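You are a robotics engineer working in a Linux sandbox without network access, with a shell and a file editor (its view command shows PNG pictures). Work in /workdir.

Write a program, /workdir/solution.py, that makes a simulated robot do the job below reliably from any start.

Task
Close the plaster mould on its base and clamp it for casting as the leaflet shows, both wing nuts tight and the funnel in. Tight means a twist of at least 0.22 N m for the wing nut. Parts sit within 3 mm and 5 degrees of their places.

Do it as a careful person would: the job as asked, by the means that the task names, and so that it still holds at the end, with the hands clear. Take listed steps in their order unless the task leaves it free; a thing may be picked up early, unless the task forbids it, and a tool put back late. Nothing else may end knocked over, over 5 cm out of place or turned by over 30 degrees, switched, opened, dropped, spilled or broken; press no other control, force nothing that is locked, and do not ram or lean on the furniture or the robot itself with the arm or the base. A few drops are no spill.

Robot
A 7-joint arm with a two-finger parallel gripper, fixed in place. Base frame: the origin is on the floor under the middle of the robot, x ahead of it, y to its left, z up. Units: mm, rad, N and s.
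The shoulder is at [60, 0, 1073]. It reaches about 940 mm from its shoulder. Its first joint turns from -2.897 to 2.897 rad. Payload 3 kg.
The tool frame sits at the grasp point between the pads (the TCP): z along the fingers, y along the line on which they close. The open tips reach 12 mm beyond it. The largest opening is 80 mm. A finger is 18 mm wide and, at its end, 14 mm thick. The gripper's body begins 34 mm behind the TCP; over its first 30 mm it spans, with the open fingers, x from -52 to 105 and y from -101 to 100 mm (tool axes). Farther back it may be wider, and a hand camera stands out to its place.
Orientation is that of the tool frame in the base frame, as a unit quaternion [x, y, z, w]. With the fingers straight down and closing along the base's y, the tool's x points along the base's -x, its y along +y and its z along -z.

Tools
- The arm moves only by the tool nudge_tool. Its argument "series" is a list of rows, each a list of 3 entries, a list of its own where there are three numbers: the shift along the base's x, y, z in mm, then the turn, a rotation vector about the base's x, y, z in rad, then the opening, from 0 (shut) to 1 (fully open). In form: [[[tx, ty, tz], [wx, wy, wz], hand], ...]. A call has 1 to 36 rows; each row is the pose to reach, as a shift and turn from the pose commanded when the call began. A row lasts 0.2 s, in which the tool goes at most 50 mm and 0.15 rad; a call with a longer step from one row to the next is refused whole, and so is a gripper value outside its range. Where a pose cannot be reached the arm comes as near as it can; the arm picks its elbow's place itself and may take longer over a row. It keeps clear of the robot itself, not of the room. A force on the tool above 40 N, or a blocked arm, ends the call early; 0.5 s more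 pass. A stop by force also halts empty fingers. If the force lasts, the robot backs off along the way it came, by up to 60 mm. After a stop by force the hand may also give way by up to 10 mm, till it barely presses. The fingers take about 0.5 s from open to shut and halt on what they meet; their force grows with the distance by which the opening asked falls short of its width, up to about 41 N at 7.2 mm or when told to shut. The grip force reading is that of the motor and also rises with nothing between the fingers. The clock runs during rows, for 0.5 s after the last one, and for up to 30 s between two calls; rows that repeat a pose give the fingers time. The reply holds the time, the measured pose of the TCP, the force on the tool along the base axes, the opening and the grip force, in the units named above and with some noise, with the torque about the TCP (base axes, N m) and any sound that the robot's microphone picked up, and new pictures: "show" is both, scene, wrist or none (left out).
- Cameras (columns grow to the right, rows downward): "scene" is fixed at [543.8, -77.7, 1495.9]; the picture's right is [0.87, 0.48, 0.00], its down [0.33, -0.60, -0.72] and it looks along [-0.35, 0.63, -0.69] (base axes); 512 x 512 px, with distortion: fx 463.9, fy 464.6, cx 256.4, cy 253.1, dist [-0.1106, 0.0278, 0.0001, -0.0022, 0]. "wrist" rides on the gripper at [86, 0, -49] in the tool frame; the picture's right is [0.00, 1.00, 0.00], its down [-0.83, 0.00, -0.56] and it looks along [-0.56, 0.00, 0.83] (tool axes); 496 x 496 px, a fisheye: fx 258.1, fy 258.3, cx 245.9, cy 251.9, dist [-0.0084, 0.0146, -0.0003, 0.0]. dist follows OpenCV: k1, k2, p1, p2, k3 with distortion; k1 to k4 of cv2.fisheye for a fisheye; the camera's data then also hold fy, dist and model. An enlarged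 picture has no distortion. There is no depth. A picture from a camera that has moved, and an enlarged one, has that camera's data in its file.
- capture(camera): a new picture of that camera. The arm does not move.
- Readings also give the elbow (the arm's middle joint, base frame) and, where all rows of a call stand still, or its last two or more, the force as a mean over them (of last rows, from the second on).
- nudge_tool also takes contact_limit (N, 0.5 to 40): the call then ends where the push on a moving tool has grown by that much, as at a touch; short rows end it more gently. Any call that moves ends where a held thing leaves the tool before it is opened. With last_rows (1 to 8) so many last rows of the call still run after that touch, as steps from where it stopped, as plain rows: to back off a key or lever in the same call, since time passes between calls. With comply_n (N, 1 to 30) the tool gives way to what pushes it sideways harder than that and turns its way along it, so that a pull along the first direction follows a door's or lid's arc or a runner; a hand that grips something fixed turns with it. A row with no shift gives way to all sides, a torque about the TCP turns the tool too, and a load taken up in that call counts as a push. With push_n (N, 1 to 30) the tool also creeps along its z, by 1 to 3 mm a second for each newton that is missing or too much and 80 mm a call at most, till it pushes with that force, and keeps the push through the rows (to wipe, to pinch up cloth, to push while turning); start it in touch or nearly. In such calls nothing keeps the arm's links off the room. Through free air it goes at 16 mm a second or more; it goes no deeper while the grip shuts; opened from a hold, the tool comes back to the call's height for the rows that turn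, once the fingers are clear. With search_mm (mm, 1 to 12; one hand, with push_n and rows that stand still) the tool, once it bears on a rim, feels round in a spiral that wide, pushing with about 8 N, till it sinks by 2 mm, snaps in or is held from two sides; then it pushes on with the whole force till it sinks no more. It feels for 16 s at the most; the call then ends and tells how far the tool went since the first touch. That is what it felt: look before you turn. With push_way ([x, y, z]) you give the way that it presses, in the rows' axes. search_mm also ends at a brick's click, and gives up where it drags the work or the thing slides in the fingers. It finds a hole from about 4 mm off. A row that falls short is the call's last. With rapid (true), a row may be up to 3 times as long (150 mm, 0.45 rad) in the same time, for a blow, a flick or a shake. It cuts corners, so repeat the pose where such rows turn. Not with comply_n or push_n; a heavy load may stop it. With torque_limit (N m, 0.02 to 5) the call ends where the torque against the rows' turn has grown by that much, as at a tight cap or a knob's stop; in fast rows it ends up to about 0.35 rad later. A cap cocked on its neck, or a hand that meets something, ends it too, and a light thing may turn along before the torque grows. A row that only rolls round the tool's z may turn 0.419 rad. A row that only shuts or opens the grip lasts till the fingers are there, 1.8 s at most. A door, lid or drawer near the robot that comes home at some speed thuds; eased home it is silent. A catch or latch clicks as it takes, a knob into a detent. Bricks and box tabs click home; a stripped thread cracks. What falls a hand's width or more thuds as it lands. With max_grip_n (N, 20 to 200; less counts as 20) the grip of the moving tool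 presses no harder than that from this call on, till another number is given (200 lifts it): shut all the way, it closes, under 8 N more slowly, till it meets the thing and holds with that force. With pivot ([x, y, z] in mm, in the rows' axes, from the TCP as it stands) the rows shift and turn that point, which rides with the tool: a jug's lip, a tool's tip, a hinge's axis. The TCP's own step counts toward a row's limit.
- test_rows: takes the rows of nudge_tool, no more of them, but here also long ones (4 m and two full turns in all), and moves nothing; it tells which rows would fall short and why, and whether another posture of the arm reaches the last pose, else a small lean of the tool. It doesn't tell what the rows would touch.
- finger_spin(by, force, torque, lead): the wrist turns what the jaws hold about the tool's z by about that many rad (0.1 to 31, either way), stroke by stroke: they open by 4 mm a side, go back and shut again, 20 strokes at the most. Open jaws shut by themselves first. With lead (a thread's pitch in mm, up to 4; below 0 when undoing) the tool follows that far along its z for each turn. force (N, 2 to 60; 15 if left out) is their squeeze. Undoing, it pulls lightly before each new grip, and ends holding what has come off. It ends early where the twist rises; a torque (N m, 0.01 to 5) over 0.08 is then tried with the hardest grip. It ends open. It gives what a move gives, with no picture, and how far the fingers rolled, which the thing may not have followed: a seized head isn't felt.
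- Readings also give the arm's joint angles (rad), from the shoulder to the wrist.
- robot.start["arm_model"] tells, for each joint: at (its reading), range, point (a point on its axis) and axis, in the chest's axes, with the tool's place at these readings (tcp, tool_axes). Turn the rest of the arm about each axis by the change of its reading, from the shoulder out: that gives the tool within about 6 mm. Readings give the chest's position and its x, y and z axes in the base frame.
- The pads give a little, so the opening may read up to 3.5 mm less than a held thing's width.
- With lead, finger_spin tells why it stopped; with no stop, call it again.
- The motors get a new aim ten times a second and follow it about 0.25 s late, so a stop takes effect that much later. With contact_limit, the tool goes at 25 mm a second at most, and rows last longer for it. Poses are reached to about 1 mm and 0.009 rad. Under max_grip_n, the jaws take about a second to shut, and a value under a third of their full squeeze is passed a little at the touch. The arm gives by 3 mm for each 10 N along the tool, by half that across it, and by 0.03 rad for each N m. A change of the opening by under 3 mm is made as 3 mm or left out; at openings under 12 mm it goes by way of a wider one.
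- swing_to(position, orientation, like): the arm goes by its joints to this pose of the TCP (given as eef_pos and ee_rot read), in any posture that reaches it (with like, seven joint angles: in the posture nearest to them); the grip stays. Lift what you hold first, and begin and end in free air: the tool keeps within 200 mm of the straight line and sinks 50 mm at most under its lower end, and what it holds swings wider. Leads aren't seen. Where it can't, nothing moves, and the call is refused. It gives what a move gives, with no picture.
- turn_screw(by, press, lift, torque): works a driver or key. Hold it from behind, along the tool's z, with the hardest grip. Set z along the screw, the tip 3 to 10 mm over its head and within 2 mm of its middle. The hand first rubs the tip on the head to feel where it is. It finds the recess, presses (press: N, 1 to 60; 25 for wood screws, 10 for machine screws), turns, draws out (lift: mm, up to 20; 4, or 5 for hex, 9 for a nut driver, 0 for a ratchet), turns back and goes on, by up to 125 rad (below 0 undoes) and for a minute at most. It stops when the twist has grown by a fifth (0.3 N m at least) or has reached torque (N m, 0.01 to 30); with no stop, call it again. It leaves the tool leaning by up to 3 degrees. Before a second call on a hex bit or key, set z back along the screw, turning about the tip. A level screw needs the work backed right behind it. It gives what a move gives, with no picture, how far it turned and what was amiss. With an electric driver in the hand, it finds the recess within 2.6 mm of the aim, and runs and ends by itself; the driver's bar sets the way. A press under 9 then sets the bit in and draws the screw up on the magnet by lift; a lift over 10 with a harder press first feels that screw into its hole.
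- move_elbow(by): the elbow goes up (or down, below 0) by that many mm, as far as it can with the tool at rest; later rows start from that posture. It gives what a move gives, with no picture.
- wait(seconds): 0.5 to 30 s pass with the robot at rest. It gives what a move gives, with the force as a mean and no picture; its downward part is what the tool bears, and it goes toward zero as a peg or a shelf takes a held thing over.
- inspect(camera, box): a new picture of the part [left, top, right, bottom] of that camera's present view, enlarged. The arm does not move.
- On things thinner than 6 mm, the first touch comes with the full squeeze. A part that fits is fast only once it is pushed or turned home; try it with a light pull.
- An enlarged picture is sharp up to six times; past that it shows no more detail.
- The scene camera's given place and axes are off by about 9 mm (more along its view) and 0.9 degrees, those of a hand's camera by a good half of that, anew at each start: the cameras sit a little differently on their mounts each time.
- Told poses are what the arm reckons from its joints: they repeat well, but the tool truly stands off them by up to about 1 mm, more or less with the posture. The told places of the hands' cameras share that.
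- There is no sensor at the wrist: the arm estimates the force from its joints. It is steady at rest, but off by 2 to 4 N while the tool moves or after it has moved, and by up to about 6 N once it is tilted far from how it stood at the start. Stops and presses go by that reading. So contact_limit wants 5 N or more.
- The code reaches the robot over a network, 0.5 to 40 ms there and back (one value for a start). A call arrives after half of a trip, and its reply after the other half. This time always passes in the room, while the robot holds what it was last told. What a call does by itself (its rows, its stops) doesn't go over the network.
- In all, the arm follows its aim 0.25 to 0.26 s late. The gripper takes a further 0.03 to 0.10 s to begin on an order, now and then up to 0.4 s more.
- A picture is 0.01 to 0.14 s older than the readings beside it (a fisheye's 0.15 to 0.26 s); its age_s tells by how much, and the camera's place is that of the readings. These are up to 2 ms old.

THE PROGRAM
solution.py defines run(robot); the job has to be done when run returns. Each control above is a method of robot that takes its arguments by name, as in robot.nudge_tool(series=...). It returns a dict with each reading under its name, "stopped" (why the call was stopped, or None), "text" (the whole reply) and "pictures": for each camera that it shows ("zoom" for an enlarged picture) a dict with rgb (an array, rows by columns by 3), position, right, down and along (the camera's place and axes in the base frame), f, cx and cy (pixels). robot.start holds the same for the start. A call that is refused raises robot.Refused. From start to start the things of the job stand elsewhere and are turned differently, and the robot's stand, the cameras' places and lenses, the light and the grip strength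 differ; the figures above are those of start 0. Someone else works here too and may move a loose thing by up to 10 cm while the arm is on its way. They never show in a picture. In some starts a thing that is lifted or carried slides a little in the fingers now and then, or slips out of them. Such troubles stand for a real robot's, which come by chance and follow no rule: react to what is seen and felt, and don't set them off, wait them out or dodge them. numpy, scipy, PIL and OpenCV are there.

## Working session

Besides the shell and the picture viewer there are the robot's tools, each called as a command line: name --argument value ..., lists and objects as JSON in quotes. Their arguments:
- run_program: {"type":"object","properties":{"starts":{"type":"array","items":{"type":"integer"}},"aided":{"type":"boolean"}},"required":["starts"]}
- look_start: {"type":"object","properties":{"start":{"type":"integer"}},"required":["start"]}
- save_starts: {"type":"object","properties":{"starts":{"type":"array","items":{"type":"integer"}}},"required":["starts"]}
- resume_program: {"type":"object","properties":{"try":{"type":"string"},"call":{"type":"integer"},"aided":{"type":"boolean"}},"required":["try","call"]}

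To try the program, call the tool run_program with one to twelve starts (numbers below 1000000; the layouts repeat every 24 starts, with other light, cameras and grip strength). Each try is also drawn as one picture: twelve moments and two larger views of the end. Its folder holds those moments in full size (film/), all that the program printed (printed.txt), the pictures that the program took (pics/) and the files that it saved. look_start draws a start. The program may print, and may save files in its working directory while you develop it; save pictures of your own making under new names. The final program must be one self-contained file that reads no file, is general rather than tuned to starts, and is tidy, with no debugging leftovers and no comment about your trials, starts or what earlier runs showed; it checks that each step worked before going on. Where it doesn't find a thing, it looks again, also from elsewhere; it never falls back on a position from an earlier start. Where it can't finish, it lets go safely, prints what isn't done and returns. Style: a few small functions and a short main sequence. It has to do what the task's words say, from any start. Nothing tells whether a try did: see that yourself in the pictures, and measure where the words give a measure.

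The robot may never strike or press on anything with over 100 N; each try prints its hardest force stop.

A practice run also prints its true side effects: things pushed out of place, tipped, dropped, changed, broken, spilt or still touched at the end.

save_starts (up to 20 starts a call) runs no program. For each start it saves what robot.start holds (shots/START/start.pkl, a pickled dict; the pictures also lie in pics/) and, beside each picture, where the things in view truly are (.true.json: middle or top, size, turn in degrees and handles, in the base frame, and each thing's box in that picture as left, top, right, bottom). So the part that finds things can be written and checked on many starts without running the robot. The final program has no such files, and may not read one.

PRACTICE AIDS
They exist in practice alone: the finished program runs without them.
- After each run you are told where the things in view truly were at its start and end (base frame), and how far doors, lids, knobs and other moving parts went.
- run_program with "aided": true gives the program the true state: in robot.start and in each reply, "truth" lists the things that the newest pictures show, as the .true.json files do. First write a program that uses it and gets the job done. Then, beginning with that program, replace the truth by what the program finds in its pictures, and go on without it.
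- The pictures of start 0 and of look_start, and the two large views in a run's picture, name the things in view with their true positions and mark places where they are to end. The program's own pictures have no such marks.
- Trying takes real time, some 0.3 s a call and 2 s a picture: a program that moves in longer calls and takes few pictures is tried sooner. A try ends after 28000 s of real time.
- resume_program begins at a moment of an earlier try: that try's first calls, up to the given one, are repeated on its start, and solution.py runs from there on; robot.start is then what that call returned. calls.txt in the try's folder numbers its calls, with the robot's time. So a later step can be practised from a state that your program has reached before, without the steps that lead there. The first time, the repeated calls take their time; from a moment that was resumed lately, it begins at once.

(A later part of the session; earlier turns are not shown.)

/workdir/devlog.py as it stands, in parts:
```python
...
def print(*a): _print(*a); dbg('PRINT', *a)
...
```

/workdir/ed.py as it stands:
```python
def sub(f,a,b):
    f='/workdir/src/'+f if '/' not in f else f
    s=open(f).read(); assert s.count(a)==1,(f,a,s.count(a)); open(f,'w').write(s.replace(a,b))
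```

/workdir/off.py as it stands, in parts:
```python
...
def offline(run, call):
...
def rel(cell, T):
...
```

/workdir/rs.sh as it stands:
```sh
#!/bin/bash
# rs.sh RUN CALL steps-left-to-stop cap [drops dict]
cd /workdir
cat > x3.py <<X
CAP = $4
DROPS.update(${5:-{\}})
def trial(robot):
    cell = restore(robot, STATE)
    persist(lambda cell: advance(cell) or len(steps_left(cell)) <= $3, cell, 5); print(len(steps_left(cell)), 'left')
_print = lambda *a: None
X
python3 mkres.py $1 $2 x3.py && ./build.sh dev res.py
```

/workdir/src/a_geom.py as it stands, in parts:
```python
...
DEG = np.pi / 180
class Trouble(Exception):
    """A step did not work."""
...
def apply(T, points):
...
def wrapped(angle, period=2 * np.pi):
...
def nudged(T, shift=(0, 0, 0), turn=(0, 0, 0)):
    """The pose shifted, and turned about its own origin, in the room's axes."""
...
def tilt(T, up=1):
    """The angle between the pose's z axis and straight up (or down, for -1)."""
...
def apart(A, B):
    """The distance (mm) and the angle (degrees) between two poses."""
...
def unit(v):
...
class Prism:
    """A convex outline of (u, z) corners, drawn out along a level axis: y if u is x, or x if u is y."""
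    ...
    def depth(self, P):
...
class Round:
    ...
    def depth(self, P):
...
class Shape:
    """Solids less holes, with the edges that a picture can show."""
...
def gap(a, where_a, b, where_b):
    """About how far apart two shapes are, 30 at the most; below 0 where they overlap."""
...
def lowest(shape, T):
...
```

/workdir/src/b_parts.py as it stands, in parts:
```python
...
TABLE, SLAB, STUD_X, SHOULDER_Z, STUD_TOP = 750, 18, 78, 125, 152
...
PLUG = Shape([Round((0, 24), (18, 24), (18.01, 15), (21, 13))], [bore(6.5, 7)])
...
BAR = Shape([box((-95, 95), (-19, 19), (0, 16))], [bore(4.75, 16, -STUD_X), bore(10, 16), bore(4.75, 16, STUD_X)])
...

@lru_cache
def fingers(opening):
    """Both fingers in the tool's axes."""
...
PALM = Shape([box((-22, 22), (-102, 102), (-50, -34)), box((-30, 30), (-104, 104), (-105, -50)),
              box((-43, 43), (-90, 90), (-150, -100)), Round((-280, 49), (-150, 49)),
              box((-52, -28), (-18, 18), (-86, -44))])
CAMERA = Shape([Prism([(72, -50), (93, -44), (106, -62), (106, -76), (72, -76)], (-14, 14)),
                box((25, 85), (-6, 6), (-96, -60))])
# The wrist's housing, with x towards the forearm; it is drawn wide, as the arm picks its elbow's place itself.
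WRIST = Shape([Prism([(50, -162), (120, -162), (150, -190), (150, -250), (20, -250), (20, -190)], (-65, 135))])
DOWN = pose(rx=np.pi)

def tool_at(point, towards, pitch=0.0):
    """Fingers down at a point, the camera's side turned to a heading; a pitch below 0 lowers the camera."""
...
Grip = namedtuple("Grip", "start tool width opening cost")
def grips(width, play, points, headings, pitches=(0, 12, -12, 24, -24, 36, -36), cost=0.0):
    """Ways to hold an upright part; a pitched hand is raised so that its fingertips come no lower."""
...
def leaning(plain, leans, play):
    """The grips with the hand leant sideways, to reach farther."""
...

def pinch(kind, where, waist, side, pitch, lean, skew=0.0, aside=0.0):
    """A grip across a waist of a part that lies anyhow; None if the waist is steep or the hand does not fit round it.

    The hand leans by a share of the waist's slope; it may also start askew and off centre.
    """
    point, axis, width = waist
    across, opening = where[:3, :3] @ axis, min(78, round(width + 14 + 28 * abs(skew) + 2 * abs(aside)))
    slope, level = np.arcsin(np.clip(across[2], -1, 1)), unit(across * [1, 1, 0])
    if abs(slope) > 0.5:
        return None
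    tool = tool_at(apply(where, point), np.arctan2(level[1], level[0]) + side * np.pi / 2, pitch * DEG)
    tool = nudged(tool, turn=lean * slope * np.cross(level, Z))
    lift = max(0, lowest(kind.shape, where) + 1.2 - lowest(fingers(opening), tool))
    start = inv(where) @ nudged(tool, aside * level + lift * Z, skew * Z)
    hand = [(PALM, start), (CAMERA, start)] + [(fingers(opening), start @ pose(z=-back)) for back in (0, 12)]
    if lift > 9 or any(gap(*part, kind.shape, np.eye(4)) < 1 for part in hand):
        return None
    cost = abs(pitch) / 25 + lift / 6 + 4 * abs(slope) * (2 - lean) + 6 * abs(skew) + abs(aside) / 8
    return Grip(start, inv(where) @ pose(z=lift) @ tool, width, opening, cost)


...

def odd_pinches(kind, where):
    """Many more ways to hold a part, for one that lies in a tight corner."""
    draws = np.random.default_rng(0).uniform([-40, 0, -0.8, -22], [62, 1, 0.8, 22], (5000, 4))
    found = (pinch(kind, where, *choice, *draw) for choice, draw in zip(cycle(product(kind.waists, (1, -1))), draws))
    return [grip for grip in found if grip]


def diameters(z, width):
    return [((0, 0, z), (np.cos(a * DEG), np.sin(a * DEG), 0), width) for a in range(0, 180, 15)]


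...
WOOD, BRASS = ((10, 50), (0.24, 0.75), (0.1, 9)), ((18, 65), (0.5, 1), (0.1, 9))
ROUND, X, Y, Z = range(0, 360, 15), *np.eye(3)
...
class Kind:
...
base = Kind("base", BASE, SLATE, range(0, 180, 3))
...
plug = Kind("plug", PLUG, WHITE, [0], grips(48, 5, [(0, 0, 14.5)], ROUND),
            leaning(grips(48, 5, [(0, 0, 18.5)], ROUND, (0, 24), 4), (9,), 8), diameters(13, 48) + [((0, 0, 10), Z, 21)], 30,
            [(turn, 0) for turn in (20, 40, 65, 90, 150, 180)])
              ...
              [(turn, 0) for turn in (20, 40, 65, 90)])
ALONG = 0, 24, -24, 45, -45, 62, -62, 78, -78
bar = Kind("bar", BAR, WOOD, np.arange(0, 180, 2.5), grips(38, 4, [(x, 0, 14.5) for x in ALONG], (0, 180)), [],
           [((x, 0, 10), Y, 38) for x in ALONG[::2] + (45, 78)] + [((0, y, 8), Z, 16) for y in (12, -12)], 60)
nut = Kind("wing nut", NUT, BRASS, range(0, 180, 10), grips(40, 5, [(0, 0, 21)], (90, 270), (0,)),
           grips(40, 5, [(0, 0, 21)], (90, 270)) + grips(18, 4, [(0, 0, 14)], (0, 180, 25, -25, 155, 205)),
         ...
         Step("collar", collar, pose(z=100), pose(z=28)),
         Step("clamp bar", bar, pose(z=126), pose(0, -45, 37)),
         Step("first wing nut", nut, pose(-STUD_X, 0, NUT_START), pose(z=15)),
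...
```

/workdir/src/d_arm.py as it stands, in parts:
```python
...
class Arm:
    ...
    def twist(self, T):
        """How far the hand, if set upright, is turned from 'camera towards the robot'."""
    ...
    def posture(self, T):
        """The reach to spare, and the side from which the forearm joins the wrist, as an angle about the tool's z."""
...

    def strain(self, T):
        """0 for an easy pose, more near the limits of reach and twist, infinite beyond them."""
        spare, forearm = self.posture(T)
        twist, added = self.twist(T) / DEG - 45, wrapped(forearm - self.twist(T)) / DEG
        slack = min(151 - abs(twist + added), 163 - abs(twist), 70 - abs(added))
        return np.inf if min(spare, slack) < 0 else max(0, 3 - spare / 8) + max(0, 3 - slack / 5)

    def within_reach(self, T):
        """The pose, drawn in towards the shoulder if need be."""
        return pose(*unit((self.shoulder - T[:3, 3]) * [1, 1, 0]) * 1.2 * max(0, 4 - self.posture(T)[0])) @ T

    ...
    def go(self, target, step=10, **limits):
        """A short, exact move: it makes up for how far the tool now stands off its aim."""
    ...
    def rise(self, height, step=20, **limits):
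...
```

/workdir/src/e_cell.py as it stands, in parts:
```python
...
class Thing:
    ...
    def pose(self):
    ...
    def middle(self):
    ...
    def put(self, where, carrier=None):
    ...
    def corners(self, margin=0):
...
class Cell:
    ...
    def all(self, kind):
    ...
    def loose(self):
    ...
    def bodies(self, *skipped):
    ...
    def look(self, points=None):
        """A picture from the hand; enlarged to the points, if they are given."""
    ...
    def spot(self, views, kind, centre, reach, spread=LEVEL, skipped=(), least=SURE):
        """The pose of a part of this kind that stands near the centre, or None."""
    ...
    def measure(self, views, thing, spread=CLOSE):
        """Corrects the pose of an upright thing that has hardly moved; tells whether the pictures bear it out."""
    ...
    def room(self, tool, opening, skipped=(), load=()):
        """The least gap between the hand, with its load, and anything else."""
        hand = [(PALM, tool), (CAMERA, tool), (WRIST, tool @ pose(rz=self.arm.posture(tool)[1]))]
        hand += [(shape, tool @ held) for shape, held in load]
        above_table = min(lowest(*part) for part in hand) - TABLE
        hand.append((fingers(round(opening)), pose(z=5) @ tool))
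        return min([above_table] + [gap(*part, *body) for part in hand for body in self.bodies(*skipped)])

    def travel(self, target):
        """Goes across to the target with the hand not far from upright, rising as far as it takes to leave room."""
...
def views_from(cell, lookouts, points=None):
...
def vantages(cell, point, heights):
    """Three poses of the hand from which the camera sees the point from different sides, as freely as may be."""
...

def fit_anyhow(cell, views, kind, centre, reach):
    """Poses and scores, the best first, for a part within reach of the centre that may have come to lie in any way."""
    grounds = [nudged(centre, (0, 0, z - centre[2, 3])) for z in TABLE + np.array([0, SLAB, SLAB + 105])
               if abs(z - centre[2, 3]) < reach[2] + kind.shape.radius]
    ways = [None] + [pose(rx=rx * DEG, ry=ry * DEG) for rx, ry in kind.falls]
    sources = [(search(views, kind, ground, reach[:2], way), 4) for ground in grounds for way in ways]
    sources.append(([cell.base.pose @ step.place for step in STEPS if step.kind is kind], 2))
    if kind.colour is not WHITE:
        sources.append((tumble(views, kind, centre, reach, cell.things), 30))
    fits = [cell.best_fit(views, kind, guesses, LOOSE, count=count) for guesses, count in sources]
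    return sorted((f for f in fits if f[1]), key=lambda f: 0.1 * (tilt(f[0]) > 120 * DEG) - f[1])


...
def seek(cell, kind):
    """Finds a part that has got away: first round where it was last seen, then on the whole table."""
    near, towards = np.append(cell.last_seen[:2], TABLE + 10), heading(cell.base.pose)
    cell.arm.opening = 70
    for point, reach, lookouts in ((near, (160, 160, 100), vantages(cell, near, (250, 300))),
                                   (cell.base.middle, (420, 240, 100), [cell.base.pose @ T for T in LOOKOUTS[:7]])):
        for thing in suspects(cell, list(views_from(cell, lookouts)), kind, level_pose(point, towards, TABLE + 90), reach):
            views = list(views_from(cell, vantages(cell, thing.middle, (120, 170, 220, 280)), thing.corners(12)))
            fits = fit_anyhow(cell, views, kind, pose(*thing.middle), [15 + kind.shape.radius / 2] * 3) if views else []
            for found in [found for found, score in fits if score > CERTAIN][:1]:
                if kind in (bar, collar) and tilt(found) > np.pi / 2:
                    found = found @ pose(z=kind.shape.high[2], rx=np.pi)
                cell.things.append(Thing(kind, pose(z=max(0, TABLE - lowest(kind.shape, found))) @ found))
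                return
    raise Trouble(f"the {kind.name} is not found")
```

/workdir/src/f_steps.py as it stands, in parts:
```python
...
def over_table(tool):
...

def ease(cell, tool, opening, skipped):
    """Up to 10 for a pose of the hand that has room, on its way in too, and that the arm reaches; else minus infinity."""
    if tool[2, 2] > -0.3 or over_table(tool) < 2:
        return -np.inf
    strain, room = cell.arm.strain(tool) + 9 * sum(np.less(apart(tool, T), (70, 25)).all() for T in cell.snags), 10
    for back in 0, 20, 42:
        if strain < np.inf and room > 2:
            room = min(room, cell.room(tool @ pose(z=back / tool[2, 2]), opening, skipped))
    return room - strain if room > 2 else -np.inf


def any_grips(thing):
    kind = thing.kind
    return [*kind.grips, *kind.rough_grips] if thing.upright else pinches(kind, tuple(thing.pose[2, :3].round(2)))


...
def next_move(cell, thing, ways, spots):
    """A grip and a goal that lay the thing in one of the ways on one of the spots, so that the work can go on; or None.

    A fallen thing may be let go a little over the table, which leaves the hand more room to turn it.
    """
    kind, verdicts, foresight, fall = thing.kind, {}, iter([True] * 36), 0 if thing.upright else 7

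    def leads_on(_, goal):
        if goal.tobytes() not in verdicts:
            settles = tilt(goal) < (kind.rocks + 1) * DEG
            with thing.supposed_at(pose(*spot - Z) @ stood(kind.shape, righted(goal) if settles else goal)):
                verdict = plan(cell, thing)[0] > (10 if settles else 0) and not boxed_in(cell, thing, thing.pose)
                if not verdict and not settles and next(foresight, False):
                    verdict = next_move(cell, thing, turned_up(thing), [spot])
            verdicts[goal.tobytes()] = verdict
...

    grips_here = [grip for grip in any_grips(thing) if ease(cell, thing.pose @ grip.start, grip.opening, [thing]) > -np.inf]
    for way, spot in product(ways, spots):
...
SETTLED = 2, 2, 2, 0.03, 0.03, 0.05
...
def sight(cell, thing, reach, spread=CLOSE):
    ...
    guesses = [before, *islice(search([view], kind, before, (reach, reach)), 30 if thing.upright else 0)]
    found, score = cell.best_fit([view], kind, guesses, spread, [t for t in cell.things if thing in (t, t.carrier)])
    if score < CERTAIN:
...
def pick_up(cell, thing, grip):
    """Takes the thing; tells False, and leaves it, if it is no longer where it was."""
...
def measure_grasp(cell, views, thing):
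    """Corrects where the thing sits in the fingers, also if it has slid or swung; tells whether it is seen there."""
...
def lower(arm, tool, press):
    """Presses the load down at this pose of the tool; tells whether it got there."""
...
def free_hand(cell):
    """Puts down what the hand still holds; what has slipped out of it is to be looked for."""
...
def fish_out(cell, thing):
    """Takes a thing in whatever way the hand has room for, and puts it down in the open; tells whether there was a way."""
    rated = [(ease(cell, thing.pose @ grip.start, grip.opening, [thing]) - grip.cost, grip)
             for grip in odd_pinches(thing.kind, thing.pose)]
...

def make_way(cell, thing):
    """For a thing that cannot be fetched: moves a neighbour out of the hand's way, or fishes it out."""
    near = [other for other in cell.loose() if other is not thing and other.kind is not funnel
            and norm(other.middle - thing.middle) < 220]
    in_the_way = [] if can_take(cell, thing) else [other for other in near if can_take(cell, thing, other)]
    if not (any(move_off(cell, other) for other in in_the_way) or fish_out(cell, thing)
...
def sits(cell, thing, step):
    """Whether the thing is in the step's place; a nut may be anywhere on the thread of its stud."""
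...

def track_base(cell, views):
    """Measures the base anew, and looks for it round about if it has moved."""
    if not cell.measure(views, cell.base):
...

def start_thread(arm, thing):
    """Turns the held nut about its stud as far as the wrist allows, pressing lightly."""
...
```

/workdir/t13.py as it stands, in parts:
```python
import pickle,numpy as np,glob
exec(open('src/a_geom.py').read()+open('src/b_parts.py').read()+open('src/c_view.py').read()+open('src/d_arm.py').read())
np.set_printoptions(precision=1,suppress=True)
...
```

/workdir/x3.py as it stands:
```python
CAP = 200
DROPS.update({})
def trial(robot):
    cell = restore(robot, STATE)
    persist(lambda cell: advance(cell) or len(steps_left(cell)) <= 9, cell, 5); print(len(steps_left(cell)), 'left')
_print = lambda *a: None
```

```bash
cd /workdir && python3 - <<'E'
from ed import sub
sub('b_parts.py','''# The wrist's housing, with x towards the forearm; it is drawn wide, as the arm picks its elbow's place itself.
WRIST = Shape([Prism([(50, -162), (120, -162), (150, -190), (150, -250), (20, -250), (20, -190)], (-65, 135))])
''','''# The wrist's housing, with x towards the forearm.
WRIST = Shape([Prism([(88 + 46 * np.sin(a), -207 + 46 * np.cos(a)) for a in np.arange(15, 360, 30) * DEG], (-45, 122))])
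''')
sub('d_arm.py','''    def within_reach(self, T):''','''    def wrists(self, T):
        """The two poses between which the wrist's housing may stand, as the arm picks its elbow's place itself."""
        spare, forearm = self.posture(T)
        return [T @ pose(rz=forearm + side * np.clip(spare / 300, 0.05, 0.45)) for side in (1, -1)]

    def within_reach(self, T):''')
sub('e_cell.py','''        hand = [(PALM, tool), (CAMERA, tool), (WRIST, tool @ pose(rz=self.arm.posture(tool)[1]))]
''','''        hand = [(PALM, tool), (CAMERA, tool)] + [(WRIST, T) for T in self.arm.wrists(tool)]
''')
sub('b_parts.py','''ALONG = 0, 24, -24, 45, -45, 62, -62, 78, -78
bar = Kind("bar", BAR, WOOD, np.arange(0, 180, 2.5), grips(38, 4, [(x, 0, 14.5) for x in ALONG], (0, 180)), [],
           [((x, 0, 10), Y, 38) for x in ALONG[::2] + (45, 78)] + [((0, y, 8), Z, 16) for y in (12, -12)], 60)
''','''bar = Kind("bar", BAR, WOOD, np.arange(0, 180, 2.5), grips(38, 4, [(x, 0, 14.5) for x in (0, 20, -20, 40, -40)], (0, 180)),
           grips(38, 4, [(x, 0, 14.5) for x in (60, -60, 78, -78)], (0, 180), cost=3),
           [((x, 0, 10), Y, 38) for x in (0, 40, -40, 78, -78)] + [((0, y, 8), Z, 16) for y in (12, -12)], 60)
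''')
sub('b_parts.py','pose(0, -45, 37)','pose(0, -45, 43)')
sub('e_cell.py','''def fit_anyhow(''','''def refind_base(cell):
    """Measures the base from three sides; it may have been pushed or turned, with all that stands on it."""
    before, load = cell.base.pose, [thing for thing in cell.things if cell.base in (thing, thing.carrier)]
    views = list(views_from(cell, vantages(cell, cell.base.middle, (200, 260))))
    if cell.measure(views, cell.base):
        return
    found = cell.spot(views, base, before, (120, 120), skipped=load, least=0.3) if views else None
    if found is not None:
        cell.base.put(found @ pose(rz=np.pi * (apart(found, before)[1] > 90)))
    if found is None or not cell.measure(views, cell.base):
        cell.base.put(before)
        raise Trouble("the base is not seen")


def fit_anyhow(''')
sub('e_cell.py','''    cell.arm.opening = 70
    for point''','''    cell.arm.opening = 70
    if norm(near[:2] - cell.base.middle[:2]) < 130:
        refind_base(cell)
    for point''')
s=open('src/f_steps.py').read()
a=s.index('def track_base'); b=s.index('def start_thread')
s=s[:a]+'''def hover(cell, thing, step, place):
    """Holds the thing near its place, and measures it and the base in the same pictures."""
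    taken = thing.place
    cell.travel(cell.base.pose @ step.hover @ place @ inv(thing.place))
    target = apply(cell.base.pose @ place @ inv(thing.pose), thing.corners())
    views = [cell.look(), cell.look(np.vstack([thing.corners(), target]))]
    if not measure_grasp(cell, views, thing) or apart(thing.place, taken)[1] > 18:
        raise Trouble(f"the {thing.kind.name} does not sit well in the fingers")
    if not cell.measure(views, cell.base):
        refind_base(cell)
        cell.travel(cell.base.pose @ step.hover @ place @ inv(thing.place))


def seat(cell, thing, step, place):
    """Presses the thing home, and sees that it has stayed level; a half slides the last bit sideways, round the plug."""
    arm = cell.arm
    for _ in range(3):
        hover(cell, thing, step, place)
        tool = cell.base.pose @ place @ inv(thing.place)
        if step.kind is half:
            arm.go(pose(*cell.base.pose[:3, 1] * 8 * np.sign(step.hover[1, 3])) @ pose(z=2) @ tool)
            arm.go(pose(z=1) @ tool, 1.5, contact_limit=6)
        else:
            arm.go(pose(z=step.hover[2, 3] - 7) @ tool)
        if lower(arm, tool, 6 if step.kind is nut else 12):
            if not measure_grasp(cell, [cell.look(thing.corners())], thing) or tilt(thing.pose) < 4.5 * DEG:
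                return
        arm.rise(max(5, tool[2, 3] + step.hover[2, 3] - arm.aim[2, 3]), 5, contact_limit=15)
    raise Trouble(f"the {step.name} does not go down")


'''+s[b:]
open('src/f_steps.py','w').write(s)
sub('f_steps.py','''    track_base(cell, views)
    if not (cell.measure(views, thing, SETTLED) and sits(cell, thing, step)):''','''    if not (cell.measure(views, cell.base) and cell.measure(views, thing, SETTLED) and sits(cell, thing, step)):''')
sub('f_steps.py','''[t for t in cell.things if thing in (t, t.carrier)])''','''[thing])''')
E
time python3 t1.py 031_start16 031_start12 026_start51 018_start3 | cut -c1-110 | grep -E "start|plug|bar|PUT|TROUB|took"
```

```text
031_start16 19
   PUT [-340.3 -114.6  -18. ] yaw -105.0 tilt 0.0 tool [-325.9 -142.2   70.6] yaw -105.0 tilt 12.0
   took 13
   PUT [-140.  -80.  -18.] yaw 98.0 tilt 0.0 tool [-140.   -80.     4.6] yaw 8.0 tilt 12.0
   took 15
   PUT [-140.   20.  -18.] yaw 98.7 tilt 0.0 tool [-140.   20.    3.] yaw 8.7 tilt 0.0
   took 13
   TROUBLE there is no way to take the plug
031_start12 19
   PICK plug cost 0.0 lean 0 w 48 [ 152.5 -117.2   -3.5] yaw -0.0 tilt 0.0 room 10
   PUT [-149.4 -138.1  -18. ] yaw 30.4 tilt 0.0 tool [-140.2 -108.4   71.6] yaw 30.4 tilt 24.0
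   PUT [299.2  51.5 -18. ] yaw 66.0 tilt 0.0 tool [270.7  39.   70.6] yaw 66.0 tilt 12.0
   PUT [-180. -100.  -18.] yaw -177.3 tilt 0.0 tool [-180.  -100.     5.6] yaw 92.7 tilt 24.0
   PICK bar cost 5.0 lean 0 w 38 [ -29.7 -151.    -0.9] yaw 12.2 tilt 24.0 room 2
026_start51 19
   PICK plug cost 1.5 lean 0 w 48 [-91.2 165.5  -1.9] yaw -120.0 tilt 12.0 room 10
   PUT [-160.  100.  -18.] yaw 150.0 tilt 0.0 tool [-160.   100.    -1.9] yaw 30.0 tilt 12.0
   PICK plug cost 0.0 lean 0 w 48 [-160.   100.    -3.5] yaw -150.0 tilt 0.0 room 10
   PUT [221.  20. -18.] yaw 89.9 tilt 0.0 tool [200.  43.  69.] yaw -90.1 tilt 0.0
   PICK bar cost 5.0 lean 0 w 38 [ -46.3 -155.4   -0.9] yaw 4.3 tilt 24.0 room 4
   PUT [-180. -100.  -18.] yaw 90.4 tilt 0.0 tool [-180.  -100.     5.6] yaw 0.4 tilt 24.0
018_start3 19
   PICK plug cost 1.5 lean 0 w 48 [-91.4 166.5  -1.9] yaw -120.0 tilt 12.0 room 10
   PUT [-160.  100.  -18.] yaw 150.0 tilt 0.0 tool [-160.   100.    -1.9] yaw 30.0 tilt 12.0
   PICK plug cost 0.0 lean 0 w 48 [-160.  100.   -4.] yaw -150.0 tilt 0.0 room 11
   PUT [221.   19.9 -18. ] yaw 89.9 tilt 0.0 tool [200.1  43.   69. ] yaw -90.1 tilt 0.0
   PICK bar cost 5.0 lean 0 w 38 [ -46.3 -155.2   -0.9] yaw 4.3 tilt 24.0 room 4
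   PUT [-180. -100.  -18.] yaw 91.2 tilt 0.0 tool [-180.  -100.     5.6] yaw 1.2 tilt 24.0
real	1m32.717s
user	1m32.575s
sys	0m0.115s
```

```bash
cd /workdir && cat > t16.py <<'E'
from off import *
c=offline('031_start16',19); th=c.all(plug)[0]
print(rel(c,th.pose), norm(th.pose[:2,3]-c.arm.shoulder[:2]))
for t in c.things: print('  ',t.kind.name,rel(c,t.pose))
names=[t.kind.name for t in c.things if t is not th]
def parts(tool,op):
    hand=[('palm',PALM,tool),('cam',CAMERA,tool),*[('wrist',WRIST,T) for T in c.arm.wrists(tool)],('fing',fingers(op),pose(z=5)@tool)]
    return sorted([(round(gap(s,T,*b)),n,m) for n,s,T in hand for m,b in zip(names,c.bodies(th))]+[(round(over_table(tool)),'hand','table')])[:2]
R=[]
for g in [*plug.grips,*plug.rough_grips]:
    T=th.pose@g.start
    if c.arm.strain(T)<np.inf: R.append((parts(T,g.opening),rel(c,T@DOWN),round(c.arm.posture(T)[0]),g.cost))
print(len(R))
for r in sorted(R,key=lambda r:-r[0][0][0])[:8]: print(r)
G=grips(48,5,[(0,0,14.5),(0,0,22)],ROUND,(0,6,-6,12,-12,16,-16,20,-20,24,-24,30,-30))
G=G+leaning(G,(5,10,15,20),8); R=[]
for g in G:
    T=th.pose@g.start
    if c.arm.strain(T)<np.inf and lowest(fingers(g.opening),T)>TABLE+1: R.append((parts(T,g.opening),rel(c,T@DOWN),round(c.arm.posture(T)[0]),round(apart(g.start,g.tool)[1])))
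print(len(R))
for r in sorted(R,key=lambda r:-r[0][0][0])[:8]: print(r)
for r in sorted([r for r in R if r[-1]==0],key=lambda r:-r[0][0][0])[:4]: print(r)
E
python3 t16.py
```

```text
[-103.6  155.2  -18. ] yaw -0.0 tilt 0.0 853.4937888642334
   base [-0.  0.  0.] yaw -0.0 tilt 0.0
   leaflet [-27.2 316.9 -18. ] yaw -2.8 tilt 0.0
   bar [340.3 -49.  -18. ] yaw 60.9 tilt 0.0
   rest [-242.2  -23.3  -18. ] yaw 8.8 tilt 0.0
   mould half [-214.    89.8  -18. ] yaw -105.0 tilt 0.0
   mould half [199.7 117.  -18. ] yaw 100.6 tilt 0.0
   yoke [ 120.7 -142.7  -18. ] yaw 94.2 tilt 0.0
   yoke [181.1 -49.1 -18. ] yaw 73.6 tilt 0.0
   collar [-204.3 -133.9  -18. ] yaw 0.0 tilt 0.0
   plug [-103.6  155.2  -18. ] yaw -0.0 tilt 0.0
   funnel [-291.3  -31.2   12. ] yaw 8.8 tilt 0.0
   wing nut [-183.1  -14.    12. ] yaw 98.0 tilt 0.0
   wing nut [-230.7  -21.6   12. ] yaw 98.7 tilt 0.0
22
([(-14, 'palm', 'mould half'), (-12, 'palm', 'base')], '[-103.6  155.2   -0.5] yaw 105.0 tilt 36.0', 24, np.float64(4.5))
([(-14, 'palm', 'mould half'), (-12, 'palm', 'base')], '[-103.6  155.2   -0.5] yaw -75.0 tilt 36.0', 24, np.float64(4.5))
([(-18, 'palm', 'mould half'), (-17, 'wrist', 'base')], '[-103.6  155.2   -0.5] yaw 90.0 tilt 36.0', 20, np.float64(4.5))
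([(-18, 'palm', 'mould half'), (-17, 'wrist', 'base')], '[-103.6  155.2   -0.5] yaw -90.0 tilt 36.0', 20, np.float64(4.5))
([(-18, 'wrist', 'base'), (-15, 'wrist', 'base')], '[-103.6  155.2   -0.5] yaw -30.0 tilt 36.0', 9, np.float64(4.5))
([(-20, 'wrist', 'base'), (-15, 'palm', 'mould half')], '[-103.6  155.2   -0.5] yaw -60.0 tilt 36.0', 24, np.float64(4.5))
([(-30, 'wrist', 'base'), (-30, 'wrist', 'base')], '[-103.6  155.2   -0.5] yaw 75.0 tilt 36.0', 10, np.float64(4.5))
([(-30, 'wrist', 'base'), (-30, 'wrist', 'base')], '[-103.6  155.2   -0.5] yaw -105.0 tilt 36.0', 10, np.float64(4.5))
116
([(-3, 'wrist', 'base'), (0, 'cam', 'base')], '[-103.6  155.2    6.9] yaw -45.0 tilt 31.5', 1, 10)
([(-10, 'wrist', 'base'), (-7, 'wrist', 'base')], '[-103.6  155.2    6.9] yaw -30.0 tilt 30.0', 3, 0)
([(-17, 'wrist', 'base'), (-14, 'wrist', 'base')], '[-103.6  155.2   -0.6] yaw -30.0 tilt 30.0', 2, 0)
([(-18, 'palm', 'mould half'), (-16, 'wrist', 'base')], '[-103.6  155.2    6.6] yaw -60.0 tilt 25.9', 2, 10)
([(-18, 'wrist', 'base'), (-16, 'wrist', 'base')], '[-103.6  155.2    6.9] yaw -45.0 tilt 30.4', 8, 5)
([(-18, 'wrist', 'base'), (-16, 'wrist', 'base')], '[-103.6  155.2    6.6] yaw -15.0 tilt 25.9', 3, 10)
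([(-18, 'wrist', 'base'), (-15, 'wrist', 'base')], '[-103.6  155.2    6.9] yaw -15.0 tilt 31.5', 9, 10)
([(-20, 'wrist', 'base'), (-18, 'wrist', 'base')], '[-103.6  155.2    6.9] yaw 120.0 tilt 31.5', 20, 10)
([(-10, 'wrist', 'base'), (-7, 'wrist', 'base')], '[-103.6  155.2    6.9] yaw -30.0 tilt 30.0', 3, 0)
([(-17, 'wrist', 'base'), (-14, 'wrist', 'base')], '[-103.6  155.2   -0.6] yaw -30.0 tilt 30.0', 2, 0)
([(-22, 'wrist', 'base'), (-19, 'wrist', 'base')], '[-103.6  155.2    6.9] yaw 105.0 tilt 30.0', 18, 0)
([(-22, 'wrist', 'base'), (-19, 'wrist', 'base')], '[-103.6  155.2    6.9] yaw -75.0 tilt 30.0', 18, 0)
```

```bash
cd /workdir && cat > t16.py <<'E'
from off import *
c=offline('031_start16',19); th=c.all(plug)[0]
c.things.remove(c.all(half)[0])
names=[t.kind.name for t in c.things if t is not th]
def parts(tool,op):
    hand=[('palm',PALM,tool),('cam',CAMERA,tool),*[('wrist',WRIST,T) for T in c.arm.wrists(tool)],('fing',fingers(op),pose(z=5)@tool)]
    return sorted([(round(gap(s,T,*b)),n,m) for n,s,T in hand for m,b in zip(names,c.bodies(th))]+[(round(over_table(tool)),'hand','table')])[:2]
G=grips(48,5,[(0,0,14.5),(0,0,21)],range(0,360,10),(25,30,35,40,45,50,55,60,-25,-30,-35))
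G=G+leaning(G,(9,),8); R=[]
for g in G:
    T=th.pose@g.start
    if c.arm.strain(T)<np.inf and lowest(fingers(g.opening),T)>TABLE+1: R.append((parts(T,g.opening),rel(c,T@DOWN),round(c.arm.posture(T)[0]),round(apart(g.start,g.tool)[1])))
print(len(R))
for r in sorted(R,key=lambda r:-r[0][0][0])[:8]: print(r)
print()
for r in sorted([r for r in R if r[-1]==0],key=lambda r:-r[0][0][0])[:10]: print(r)
E
python3 t16.py
```

```text
255
([(-4, 'wrist', 'base'), (-1, 'wrist', 'base')], '[-103.6  155.2    6. ] yaw -10.0 tilt 36.0', 6, 9)
([(-5, 'cam', 'base'), (-2, 'wrist', 'base')], '[-103.6  155.2    6. ] yaw -40.0 tilt 36.0', 5, 9)
([(-7, 'wrist', 'base'), (-6, 'wrist', 'base')], '[-103.6  155.2    4.8] yaw 70.0 tilt 60.4', 4, 9)
([(-8, 'wrist', 'base'), (-7, 'wrist', 'base')], '[-103.6  155.2    4.8] yaw 60.0 tilt 60.0', 5, 0)
([(-8, 'wrist', 'base'), (-7, 'wrist', 'base')], '[-103.6  155.2    4.8] yaw 50.0 tilt 60.4', 6, 9)
([(-8, 'palm', 'base'), (-8, 'wrist', 'base')], '[-103.6  155.2    6. ] yaw 100.0 tilt 40.8', 30, 9)
([(-8, 'wrist', 'base'), (-5, 'wrist', 'base')], '[-103.6  155.2    5.9] yaw -10.0 tilt 31.2', 3, 9)
([(-9, 'wrist', 'base'), (-8, 'wrist', 'base')], '[-103.6  155.2   -1.7] yaw 60.0 tilt 60.0', 3, 0)

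([(-8, 'wrist', 'base'), (-7, 'wrist', 'base')], '[-103.6  155.2    4.8] yaw 60.0 tilt 60.0', 5, 0)
([(-9, 'wrist', 'base'), (-8, 'wrist', 'base')], '[-103.6  155.2   -1.7] yaw 60.0 tilt 60.0', 3, 0)
([(-11, 'wrist', 'base'), (-8, 'wrist', 'base')], '[-103.6  155.2    5.9] yaw -30.0 tilt 30.0', 3, 0)
([(-12, 'wrist', 'base'), (-12, 'wrist', 'base')], '[-103.6  155.2    5.6] yaw 80.0 tilt 50.0', 27, 0)
([(-12, 'wrist', 'base'), (-10, 'wrist', 'base')], '[-103.6  155.2    6. ] yaw -30.0 tilt 35.0', 9, 0)
([(-14, 'wrist', 'base'), (-13, 'wrist', 'base')], '[-103.6  155.2   -0.9] yaw 80.0 tilt 50.0', 25, 0)
([(-14, 'wrist', 'base'), (-11, 'wrist', 'base')], '[-103.6  155.2   -0.5] yaw 100.0 tilt 35.0', 22, 0)
([(-14, 'wrist', 'base'), (-11, 'wrist', 'base')], '[-103.6  155.2   -0.5] yaw -80.0 tilt 35.0', 22, 0)
([(-14, 'palm', 'base'), (-6, 'wrist', 'base')], '[-103.6  155.2    6. ] yaw 110.0 tilt 40.0', 30, 0)
([(-15, 'wrist', 'base'), (-14, 'wrist', 'base')], '[-103.6  155.2   -1.2] yaw 60.0 tilt 55.0', 3, 0)
```

```bash
cd /workdir && cat > t16.py <<'E'
from off import *
c=offline('031_start16',19); th=c.all(plug)[0]
c.things.remove(c.all(half)[0])
names=[t.kind.name for t in c.things if t is not th]
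def parts(tool,op):
    hand=[('palm',PALM,tool),('cam',CAMERA,tool),*[('wrist',WRIST,T) for T in c.arm.wrists(tool)],('fing',fingers(op),pose(z=5)@tool)]
    return sorted([(round(gap(s,T,*b)),n,m) for n,s,T in hand for m,b in zip(names,c.bodies(th))]+[(round(over_table(tool)),'hand','table')])[:2]
for pt,leans in (((0,0,14.5),(9,)),((0,0,18.5),(9,)),((0,0,22),(9,)),((0,0,22),(16,))):
  G=grips(48,5,[pt],ROUND,(12,18,24,30,36,42,48,54,60,-12,-18,-24,-30,-36))
  G=G+leaning(G,leans,8); R=[]
  for g in G:
    T=th.pose@g.start; sp,f=c.arm.posture(T); tw=c.arm.twist(T)/DEG-45; ad=wrapped(f-c.arm.twist(T))/DEG
    if sp>-5 and min(151-abs(tw+ad),163-abs(tw),70-abs(ad))>0 and lowest(fingers(g.opening),T)>TABLE+1: R.append((parts(T,g.opening),rel(c,T@DOWN),round(sp),round(apart(g.start,g.tool)[1])))
  print(pt,leans,len(R))
  for r in sorted(R,key=lambda r:-r[0][0][0])[:3]+sorted([r for r in R if r[-1]==0],key=lambda r:-r[0][0][0])[:2]: print('  ',r)
E
python3 t16.py
```

```text
(0, 0, 14.5) (9,) 40
   ([(-9, 'wrist', 'base'), (-8, 'wrist', 'base')], '[-103.6  155.2   -1.7] yaw 60.0 tilt 60.0', 3, 0)
   ([(-12, 'palm', 'base'), (-12, 'wrist', 'base')], '[-103.6  155.2   -0.5] yaw 105.0 tilt 36.0', 24, 0)
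   ([(-12, 'palm', 'base'), (-12, 'wrist', 'base')], '[-103.6  155.2   -0.5] yaw -75.0 tilt 36.0', 24, 0)
   ([(-9, 'wrist', 'base'), (-8, 'wrist', 'base')], '[-103.6  155.2   -1.7] yaw 60.0 tilt 60.0', 3, 0)
   ([(-12, 'palm', 'base'), (-12, 'wrist', 'base')], '[-103.6  155.2   -0.5] yaw 105.0 tilt 36.0', 24, 0)
(0, 0, 18.5) (9,) 68
   ([(-6, 'palm', 'base'), (-4, 'hand', 'table')], '[-103.6  155.2    2.3] yaw 45.0 tilt 60.4', -5, 9)
   ([(-8, 'wrist', 'base'), (-8, 'wrist', 'base')], '[-103.6  155.2    2.3] yaw 60.0 tilt 60.0', 4, 0)
   ([(-8, 'wrist', 'base'), (-5, 'wrist', 'base')], '[-103.6  155.2    2.8] yaw 45.0 tilt 54.5', -3, 9)
   ([(-8, 'wrist', 'base'), (-8, 'wrist', 'base')], '[-103.6  155.2    2.3] yaw 60.0 tilt 60.0', 4, 0)
   ([(-12, 'wrist', 'base'), (-9, 'palm', 'base')], '[-103.6  155.2    3.5] yaw 105.0 tilt 36.0', 25, 0)
(0, 0, 22) (9,) 142
   ([(-2, 'palm', 'base'), (-1, 'hand', 'table')], '[-103.6  155.2    5.8] yaw 45.0 tilt 60.4', -4, 9)
   ([(-4, 'wrist', 'base'), (-2, 'palm', 'leaflet')], '[-103.6  155.2    6.9] yaw 180.0 tilt 42.8', -5, 9)
   ([(-6, 'wrist', 'base'), (-4, 'wrist', 'base')], '[-103.6  155.2    6.9] yaw -45.0 tilt 31.2', 3, 9)
   ([(-8, 'wrist', 'base'), (-7, 'wrist', 'base')], '[-103.6  155.2    5.8] yaw 60.0 tilt 60.0', 5, 0)
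   ([(-10, 'wrist', 'base'), (-7, 'wrist', 'base')], '[-103.6  155.2    6.9] yaw -30.0 tilt 30.0', 3, 0)
(0, 0, 22) (16,) 70
   ([(-2, 'hand', 'table'), (-1, 'wrist', 'base')], '[-103.6  155.2    5.8] yaw 75.0 tilt 61.3', -1, 16)
   ([(-2, 'palm', 'base'), (3, 'wrist', 'base')], '[-103.6  155.2    6.9] yaw 180.0 tilt 44.4', 11, 16)
   ([(-5, 'wrist', 'base'), (-3, 'wrist', 'base')], '[-103.6  155.2    6.3] yaw 75.0 tilt 55.6', -3, 16)
   ([(-8, 'wrist', 'base'), (-7, 'wrist', 'base')], '[-103.6  155.2    5.8] yaw 60.0 tilt 60.0', 5, 0)
   ([(-10, 'wrist', 'base'), (-7, 'wrist', 'base')], '[-103.6  155.2    6.9] yaw -30.0 tilt 30.0', 3, 0)
```

```bash
cd /workdir && cat > t16.py <<'E'
from off import *
c=offline('031_start16',19); th=c.all(plug)[0]
c.things.remove(c.all(half)[0])
names=[t.kind.name for t in c.things if t is not th]
def parts(tool,op):
    hand=[('palm',PALM,tool),('cam',CAMERA,tool),*[('wrist',WRIST,T) for T in c.arm.wrists(tool)],('fing',fingers(op),pose(z=5)@tool)]
    return sorted([(round(gap(s,T,*b)),n,m) for n,s,T in hand for m,b in zip(names,c.bodies(th))]+[(round(over_table(tool)),'hand','table')])[:2]
for z,off_ in ((20,12),(20,16),(20,20),(23,16)):
  G=grips(48,5,[(0,0,z)],ROUND,(12,15,18,21,24,30,-12,-15,-18,-21,-24,-30))
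  G=[Grip(T,T,*g[2:]) for g in G for T in [pose(*-off_*unit(g.tool[:3,2]*[1,1,0]))@g.tool]]
  G=G+leaning(G,(9,),8); R=[]
  for g in G:
    T=th.pose@g.start; sp,f=c.arm.posture(T); tw=c.arm.twist(T)/DEG-45; ad=wrapped(f-c.arm.twist(T))/DEG
    if sp>-4 and min(151-abs(tw+ad),163-abs(tw),70-abs(ad))>0 and lowest(fingers(g.opening),T)>TABLE+1: R.append((parts(T,g.opening),rel(c,T@DOWN),round(sp),round(apart(g.start,g.tool)[1])))
  print(z,off_,len(R))
  for r in sorted(R,key=lambda r:-r[0][0][0])[:2]+sorted([r for r in R if r[-1]==0],key=lambda r:-r[0][0][0])[:3]: print('  ',r)
E
python3 t16.py
```

```text
20 12 129
   ([(0, 'wrist', 'base'), (3, 'wrist', 'base')], '[-95.1 146.7   4.6] yaw -45.0 tilt 25.5', 1, 9)
   ([(-3, 'wrist', 'base'), (-1, 'wrist', 'base')], '[-93.2 149.2   4.4] yaw -30.0 tilt 21.0', -3, 0)
   ([(-3, 'wrist', 'base'), (-1, 'wrist', 'base')], '[-93.2 149.2   4.4] yaw -30.0 tilt 21.0', -3, 0)
   ([(-6, 'wrist', 'base'), (-3, 'wrist', 'base')], '[-93.2 149.2   4.6] yaw -30.0 tilt 24.0', 2, 0)
   ([(-9, 'wrist', 'base'), (-5, 'wrist', 'base')], '[-93.2 149.2   4.9] yaw -30.0 tilt 30.0', 12, 0)
20 16 150
   ([(4, 'wrist', 'base'), (8, 'wrist', 'base')], '[-92.3 143.9   4.4] yaw -45.0 tilt 22.8', -1, 9)
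   ([(2, 'cam', 'base'), (4, 'palm', 'leaflet')], '[-89.8 147.2   4.9] yaw -30.0 tilt 31.2', -3, 9)
   ([(-3, 'wrist', 'base'), (0, 'wrist', 'base')], '[-89.8 147.2   4.4] yaw -30.0 tilt 21.0', 0, 0)
   ([(-5, 'wrist', 'base'), (-2, 'wrist', 'base')], '[-89.8 147.2   4.6] yaw -30.0 tilt 24.0', 5, 0)
   ([(-7, 'wrist', 'base'), (-4, 'wrist', 'base')], '[-89.8 147.2   4.9] yaw -30.0 tilt 30.0', 14, 0)
20 20 166
   ([(4, 'wrist', 'base'), (8, 'wrist', 'base')], '[-89.5 141.    4.4] yaw -45.0 tilt 22.8', 2, 9)
   ([(3, 'palm', 'leaflet'), (3, 'wrist', 'base')], '[-84.3 150.    4.9] yaw -15.0 tilt 30.0', -2, 0)
   ([(3, 'palm', 'leaflet'), (3, 'wrist', 'base')], '[-84.3 150.    4.9] yaw -15.0 tilt 30.0', -2, 0)
   ([(0, 'wrist', 'base'), (3, 'wrist', 'base')], '[-86.3 145.2   4.2] yaw -30.0 tilt 18.0', -2, 0)
   ([(-3, 'wrist', 'base'), (0, 'wrist', 'base')], '[-86.3 145.2   4.4] yaw -30.0 tilt 21.0', 3, 0)
23 16 155
   ([(7, 'wrist', 'base'), (10, 'wrist', 'base')], '[-92.3 143.9   7.4] yaw -45.0 tilt 22.8', -1, 9)
   ([(4, 'palm', 'leaflet'), (6, 'wrist', 'base')], '[-88.2 151.    7.9] yaw -15.0 tilt 30.0', -4, 0)
   ([(4, 'palm', 'leaflet'), (6, 'wrist', 'base')], '[-88.2 151.    7.9] yaw -15.0 tilt 30.0', -4, 0)
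   ([(0, 'wrist', 'base'), (3, 'wrist', 'base')], '[-89.8 147.2   7.4] yaw -30.0 tilt 21.0', 1, 0)
   ([(-2, 'wrist', 'base'), (1, 'wrist', 'base')], '[-89.8 147.2   7.6] yaw -30.0 tilt 24.0', 6, 0)
```

```bash
cd /workdir && python3 - <<'E'
from ed import sub
s=open('src/b_parts.py').read()
a=s.index('def pinch(kind'); b=s.index('@lru_cache\ndef pinches')
s=s[:a]+'''def bite(shape, tool, width):
    """How much of the pads bears on the shape when they shut to this width: 1 if both bear fully."""
    pad = np.array(list(product(np.linspace(-9, 8, 10), [width / 2 - 2.5], np.linspace(-4, 10.5, 8))))
    return min(np.mean(shape.depth(apply(tool, pad * [1, side, 1])) > 0) for side in (1, -1))


def pinch(kind, where, waist, side, pitch, lean, skew=0.0, tip=0.0, aside=0.0, along=0.0, back=0.0):
    """A grip across a waist of a part that lies anyhow; None if the waist is steep or the hand does not fit round it.

    The hand leans by a share of the waist's slope; it may also start askew, tipped and off centre, and take less of the part.
    """
    point, axis, width = waist
    across, opening = where[:3, :3] @ axis, min(78, round(width + 14 + 28 * abs(skew) + 2 * abs(aside)))
    slope, level = np.arcsin(np.clip(across[2], -1, 1)), unit(across * [1, 1, 0])
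    if abs(slope) > 0.5:
        return None
    tool = tool_at(apply(where, point), np.arctan2(level[1], level[0]) + side * np.pi / 2, pitch * DEG)
    tool = nudged(tool, along * np.cross(level, Z) + back * Z, lean * slope * np.cross(level, Z))
    lift = max(0, lowest(kind.shape, where) + 1.2 - lowest(fingers(opening), tool @ pose(rx=tip)))
    start = inv(where) @ nudged(tool, aside * level + lift * Z, skew * Z) @ pose(rx=tip)
    hand = [(PALM, start), (CAMERA, start)] + [(fingers(opening), start @ pose(z=-way)) for way in (0, 12)]
    if lift > 9 or any(gap(*part, kind.shape, np.eye(4)) < 1 for part in hand):
        return None
    cost = abs(pitch) / 25 + lift / 6 + 4 * abs(slope) * (2 - lean) + 6 * (abs(skew) + abs(tip))
    return Grip(start, inv(where) @ pose(z=lift) @ tool, width, opening, cost + (abs(aside) + abs(along) + back) / 8)


'''+s[b:]
a=s.index('def odd_pinches'); b=s.index('def diameters')
s=s[:a]+s[b:]
open('src/b_parts.py','w').write(s)

sub('d_arm.py','''    def strain(self, T):
        """0 for an easy pose, more near the limits of reach and twist, infinite beyond them."""
        spare, forearm = self.posture(T)
        twist, added = self.twist(T) / DEG - 45, wrapped(forearm - self.twist(T)) / DEG
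        slack = min(151 - abs(twist + added), 163 - abs(twist), 70 - abs(added))
''','''    def leeway(self, T):
        """The reach (mm) and the twist (degrees) that the arm has to spare."""
        spare, forearm = self.posture(T)
        twist, added = self.twist(T) / DEG - 45, wrapped(forearm - self.twist(T)) / DEG
        return spare, min(151 - abs(twist + added), 163 - abs(twist), 70 - abs(added))

    def strain(self, T):
        """0 for an easy pose, more near the limits of reach and twist, infinite beyond them."""
        spare, slack = self.leeway(T)
''')
s=open('src/f_steps.py').read()
a=s.index('def ease('); b=s.index('def any_grips')
s=s[:a]+'''def way_in(cell, tool, opening, skipped, least):
    """The hand's room, up to 10, at a pose and on its way there; no more is measured once it is under the least."""
    room = min(10, over_table(tool))
    for back in 0, 20, 42:
        if room > least:
            room = min(room, cell.room(tool @ pose(z=back / tool[2, 2]), opening, skipped))
    return room


def snagged(cell, tool):
    return sum(np.less(apart(tool, T), (70, 25)).all() for T in cell.snags)


def ease(cell, tool, opening, skipped):
    """Up to 10 for a pose of the hand that has room and that the arm reaches; else minus infinity."""
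    strain = cell.arm.strain(tool) if tool[2, 2] < -0.3 else np.inf
    room = way_in(cell, tool, opening, skipped, 2) if strain < np.inf else 0
    return room - strain - 9 * snagged(cell, tool) if room > 2 else -np.inf


def odd_pinch(cell, thing):
    """The best of many more ways to hold a thing that lies far off or in a tight corner; None if none has room."""
    rng, choices = np.random.default_rng(0), list(product(thing.kind.waists, (1, -1)))
    low, high = np.array([[-40, 0, -0.8, -0.2, -22, -17, 0], [62, 1, 0.8, 0.2, 22, 17, 11]])
    best = [(-np.inf, 0, (low + high) / 2, None) for _ in choices]
    for size in np.geomspace(1, 0.03, 24):
        hopeful = sorted(range(len(choices)), key=lambda i: -best[i][0])[:int(4 + 1.5 * size * len(choices))]
        for i in islice(cycle(hopeful), 300):
            x = np.clip(best[i][2] + size * (high - low) * rng.normal(0, 0.4, 7) * (rng.random(7) < 0.6), low, high)
            grip = pinch(thing.kind, thing.pose, *choices[i], *x)
            if grip and bite(thing.kind.shape, grip.tool, grip.width) > 0.07:
                tool = thing.pose @ grip.start
                room = min(np.add(cell.arm.leeway(tool), (6, 0)))
                cost = grip.cost / 2 + 4 * snagged(cell, tool)
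                if room - cost > best[i][0]:
                    room = min(room, way_in(cell, tool, grip.opening, [thing], best[i][0] + cost))
                    best[i] = max(best[i], (room - cost, room, x, grip), key=lambda rated: rated[0])
    return max((rated for rated in best if rated[1] > 1), key=lambda rated: rated[0], default=[None])[-1]


'''+s[b:]
a=s.index('    rated = [(ease(cell, thing.pose @ grip.start'); b=s.index('def make_way')
s=s[:a]+'''    grip = odd_pinch(cell, thing)
    if grip and pick_up(cell, thing, grip):
        free_hand(cell)
    return grip is not None


'''+s[b:]
open('src/f_steps.py','w').write(s)
sub('f_steps.py','''    near = [other for other in cell.loose() if other is not thing and other.kind is not funnel
            and norm(other.middle - thing.middle) < 220]
''','''    near = sorted(cell.loose(), key=lambda other: norm(other.middle - thing.middle))[1:]
    near = [other for other in near if other.kind is not funnel and norm(other.middle - thing.middle) < 220]
''')
E
cat > t16.py <<'E'
from off import *
import time
c=offline('031_start16',19); th=c.all(plug)[0]
for k in range(2):
    t=time.time(); g=odd_pinch(c,th); print(time.time()-t)
    if g: T=th.pose@g.start; print(rel(c,T@DOWN),'lean',apart(g.start,g.tool),g.opening,g.cost,'room',way_in(c,T,g.opening,[th],-50),c.arm.leeway(T),bite(PLUG,g.tool,48),bite(PLUG,g.start,48))
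    c.things.remove(c.all(half)[0])
E
python3 t16.py
```

```text
37.16432762145996
[-89.3 146.    4.6] yaw -15.1 tilt 29.5 lean (np.float64(0.772945701966407), np.float64(14.123447767207884)) 71 6.350758186191925 room 9.617781655418673 (np.float64(3.8030759466889776), np.float64(51.87203084186648)) 0.0875 0.0
45.26290202140808
[-103.   142.9    4.6] yaw -15.9 tilt 32.9 lean (np.float64(11.672429241422861), np.float64(0.8660141498748665)) 78 4.548000807436218 room 8.882789848996708 (np.float64(3.025972948174399), np.float64(49.04024459893979)) 0.3375 0.0
```

```bash
cd /workdir && python3 - <<'E'
from ed import sub
sub('f_steps.py','''            if grip and bite(thing.kind.shape, grip.tool, grip.width) > 0.07:
''','''            hold = bite(thing.kind.shape, grip.tool, grip.width) if grip else 0
            if hold > 0.07:
''')
sub('f_steps.py','cost = grip.cost / 2 + 4 * snagged(cell, tool)','cost = grip.cost / 2 + 0.4 / hold + 4 * snagged(cell, tool)')
E
python3 t16.py; ./rs.sh 031_start16 19 9 120
```

```text
72.9649269580841
[-98.9 150.5   6.3] yaw 0.8 tilt 33.7 lean (np.float64(3.2841444444382053), np.float64(13.696152739544527)) 76 6.75698403691091 room 8.255976767694719 (np.float64(2.7719583688505054), np.float64(48.62574022323439)) 0.2375 0.05
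62.85851430892944
[-96.9 147.7   5.9] yaw -9.8 tilt 33.1 lean (np.float64(5.435339482820547), np.float64(4.924513503026074)) 75 5.475033478993087 room 8.794423322360274 (np.float64(4.743177726350837), np.float64(48.58027701067553)) 0.225 0.0
1622 solution.py
```

resume_program --try "031_start16" --call 19 --aided true

```text
start 16: the program ran to its end; ended at 137 s after 37 calls; force stops 0; side effects: none; picture: runs/032_start16/film.png
truly, at the start (base frame, mm): plaster foot plug middle [397.0, 785.0, 761.0], turned -106.0 degrees; plaster mould half middle [282.0, 801.0, 802.0], turned -150.0 degrees; plaster mould half middle [569.0, 553.0, 802.0], turned 55.0 degrees; mould yoke middle [344.0, 415.0, 773.0], turned -131.0 degrees; mould yoke middle [453.0, 438.0, 773.0], turned 28.0 degrees; plaster collar middle [121.0, 651.0, 763.0], turned 178.0 degrees; clamp bar middle [566.0, 326.0, 758.0], turned 16.0 degrees; slip funnel middle [132.0, 786.0, 788.0], turned 144.0 degrees; wing nut middle [182.0, 750.0, 791.0], turned 54.0 degrees; wing nut middle [221.0, 721.0, 791.0], turned 54.0 degrees; funnel rest middle [173.0, 757.0, 768.0], turned -36.0 degrees; casting base middle [361.0, 601.0, 835.0], turned -45.0 degrees
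truly, at the end (base frame, mm): plaster foot plug middle [360.0, 602.0, 779.0], turned -85.0 degrees; plaster mould half middle [282.0, 801.0, 802.0], turned -150.0 degrees; plaster mould half middle [569.0, 553.0, 802.0], turned 55.0 degrees; mould yoke middle [344.0, 415.0, 773.0], turned -131.0 degrees; mould yoke middle [453.0, 438.0, 773.0], turned 28.0 degrees; plaster collar middle [121.0, 651.0, 763.0], turned 178.0 degrees; clamp bar middle [566.0, 326.0, 758.0], turned 16.0 degrees; slip funnel middle [132.0, 786.0, 788.0], turned 144.0 degrees; wing nut middle [182.0, 750.0, 791.0], turned 54.0 degrees; wing nut middle [221.0, 721.0, 791.0], turned 54.0 degrees; casting base middle [361.0, 601.0, 835.0], turned -45.0 degrees; funnel rest middle [173.0, 757.0, 768.0], turned -36.0 degrees; leaflet middle [566.0, 847.0, 883.0], turned -48.0 degrees
truly, parts that move: spares box back clip turns from 0 (shut) to 120 (open) degrees: 0 at the start, 0 to 0 on the way, 0 at the end; rib box back clip turns from 0 (shut) to 120 (open) degrees: 0 at the start, 0 to 0 on the way, 0 at the end
```

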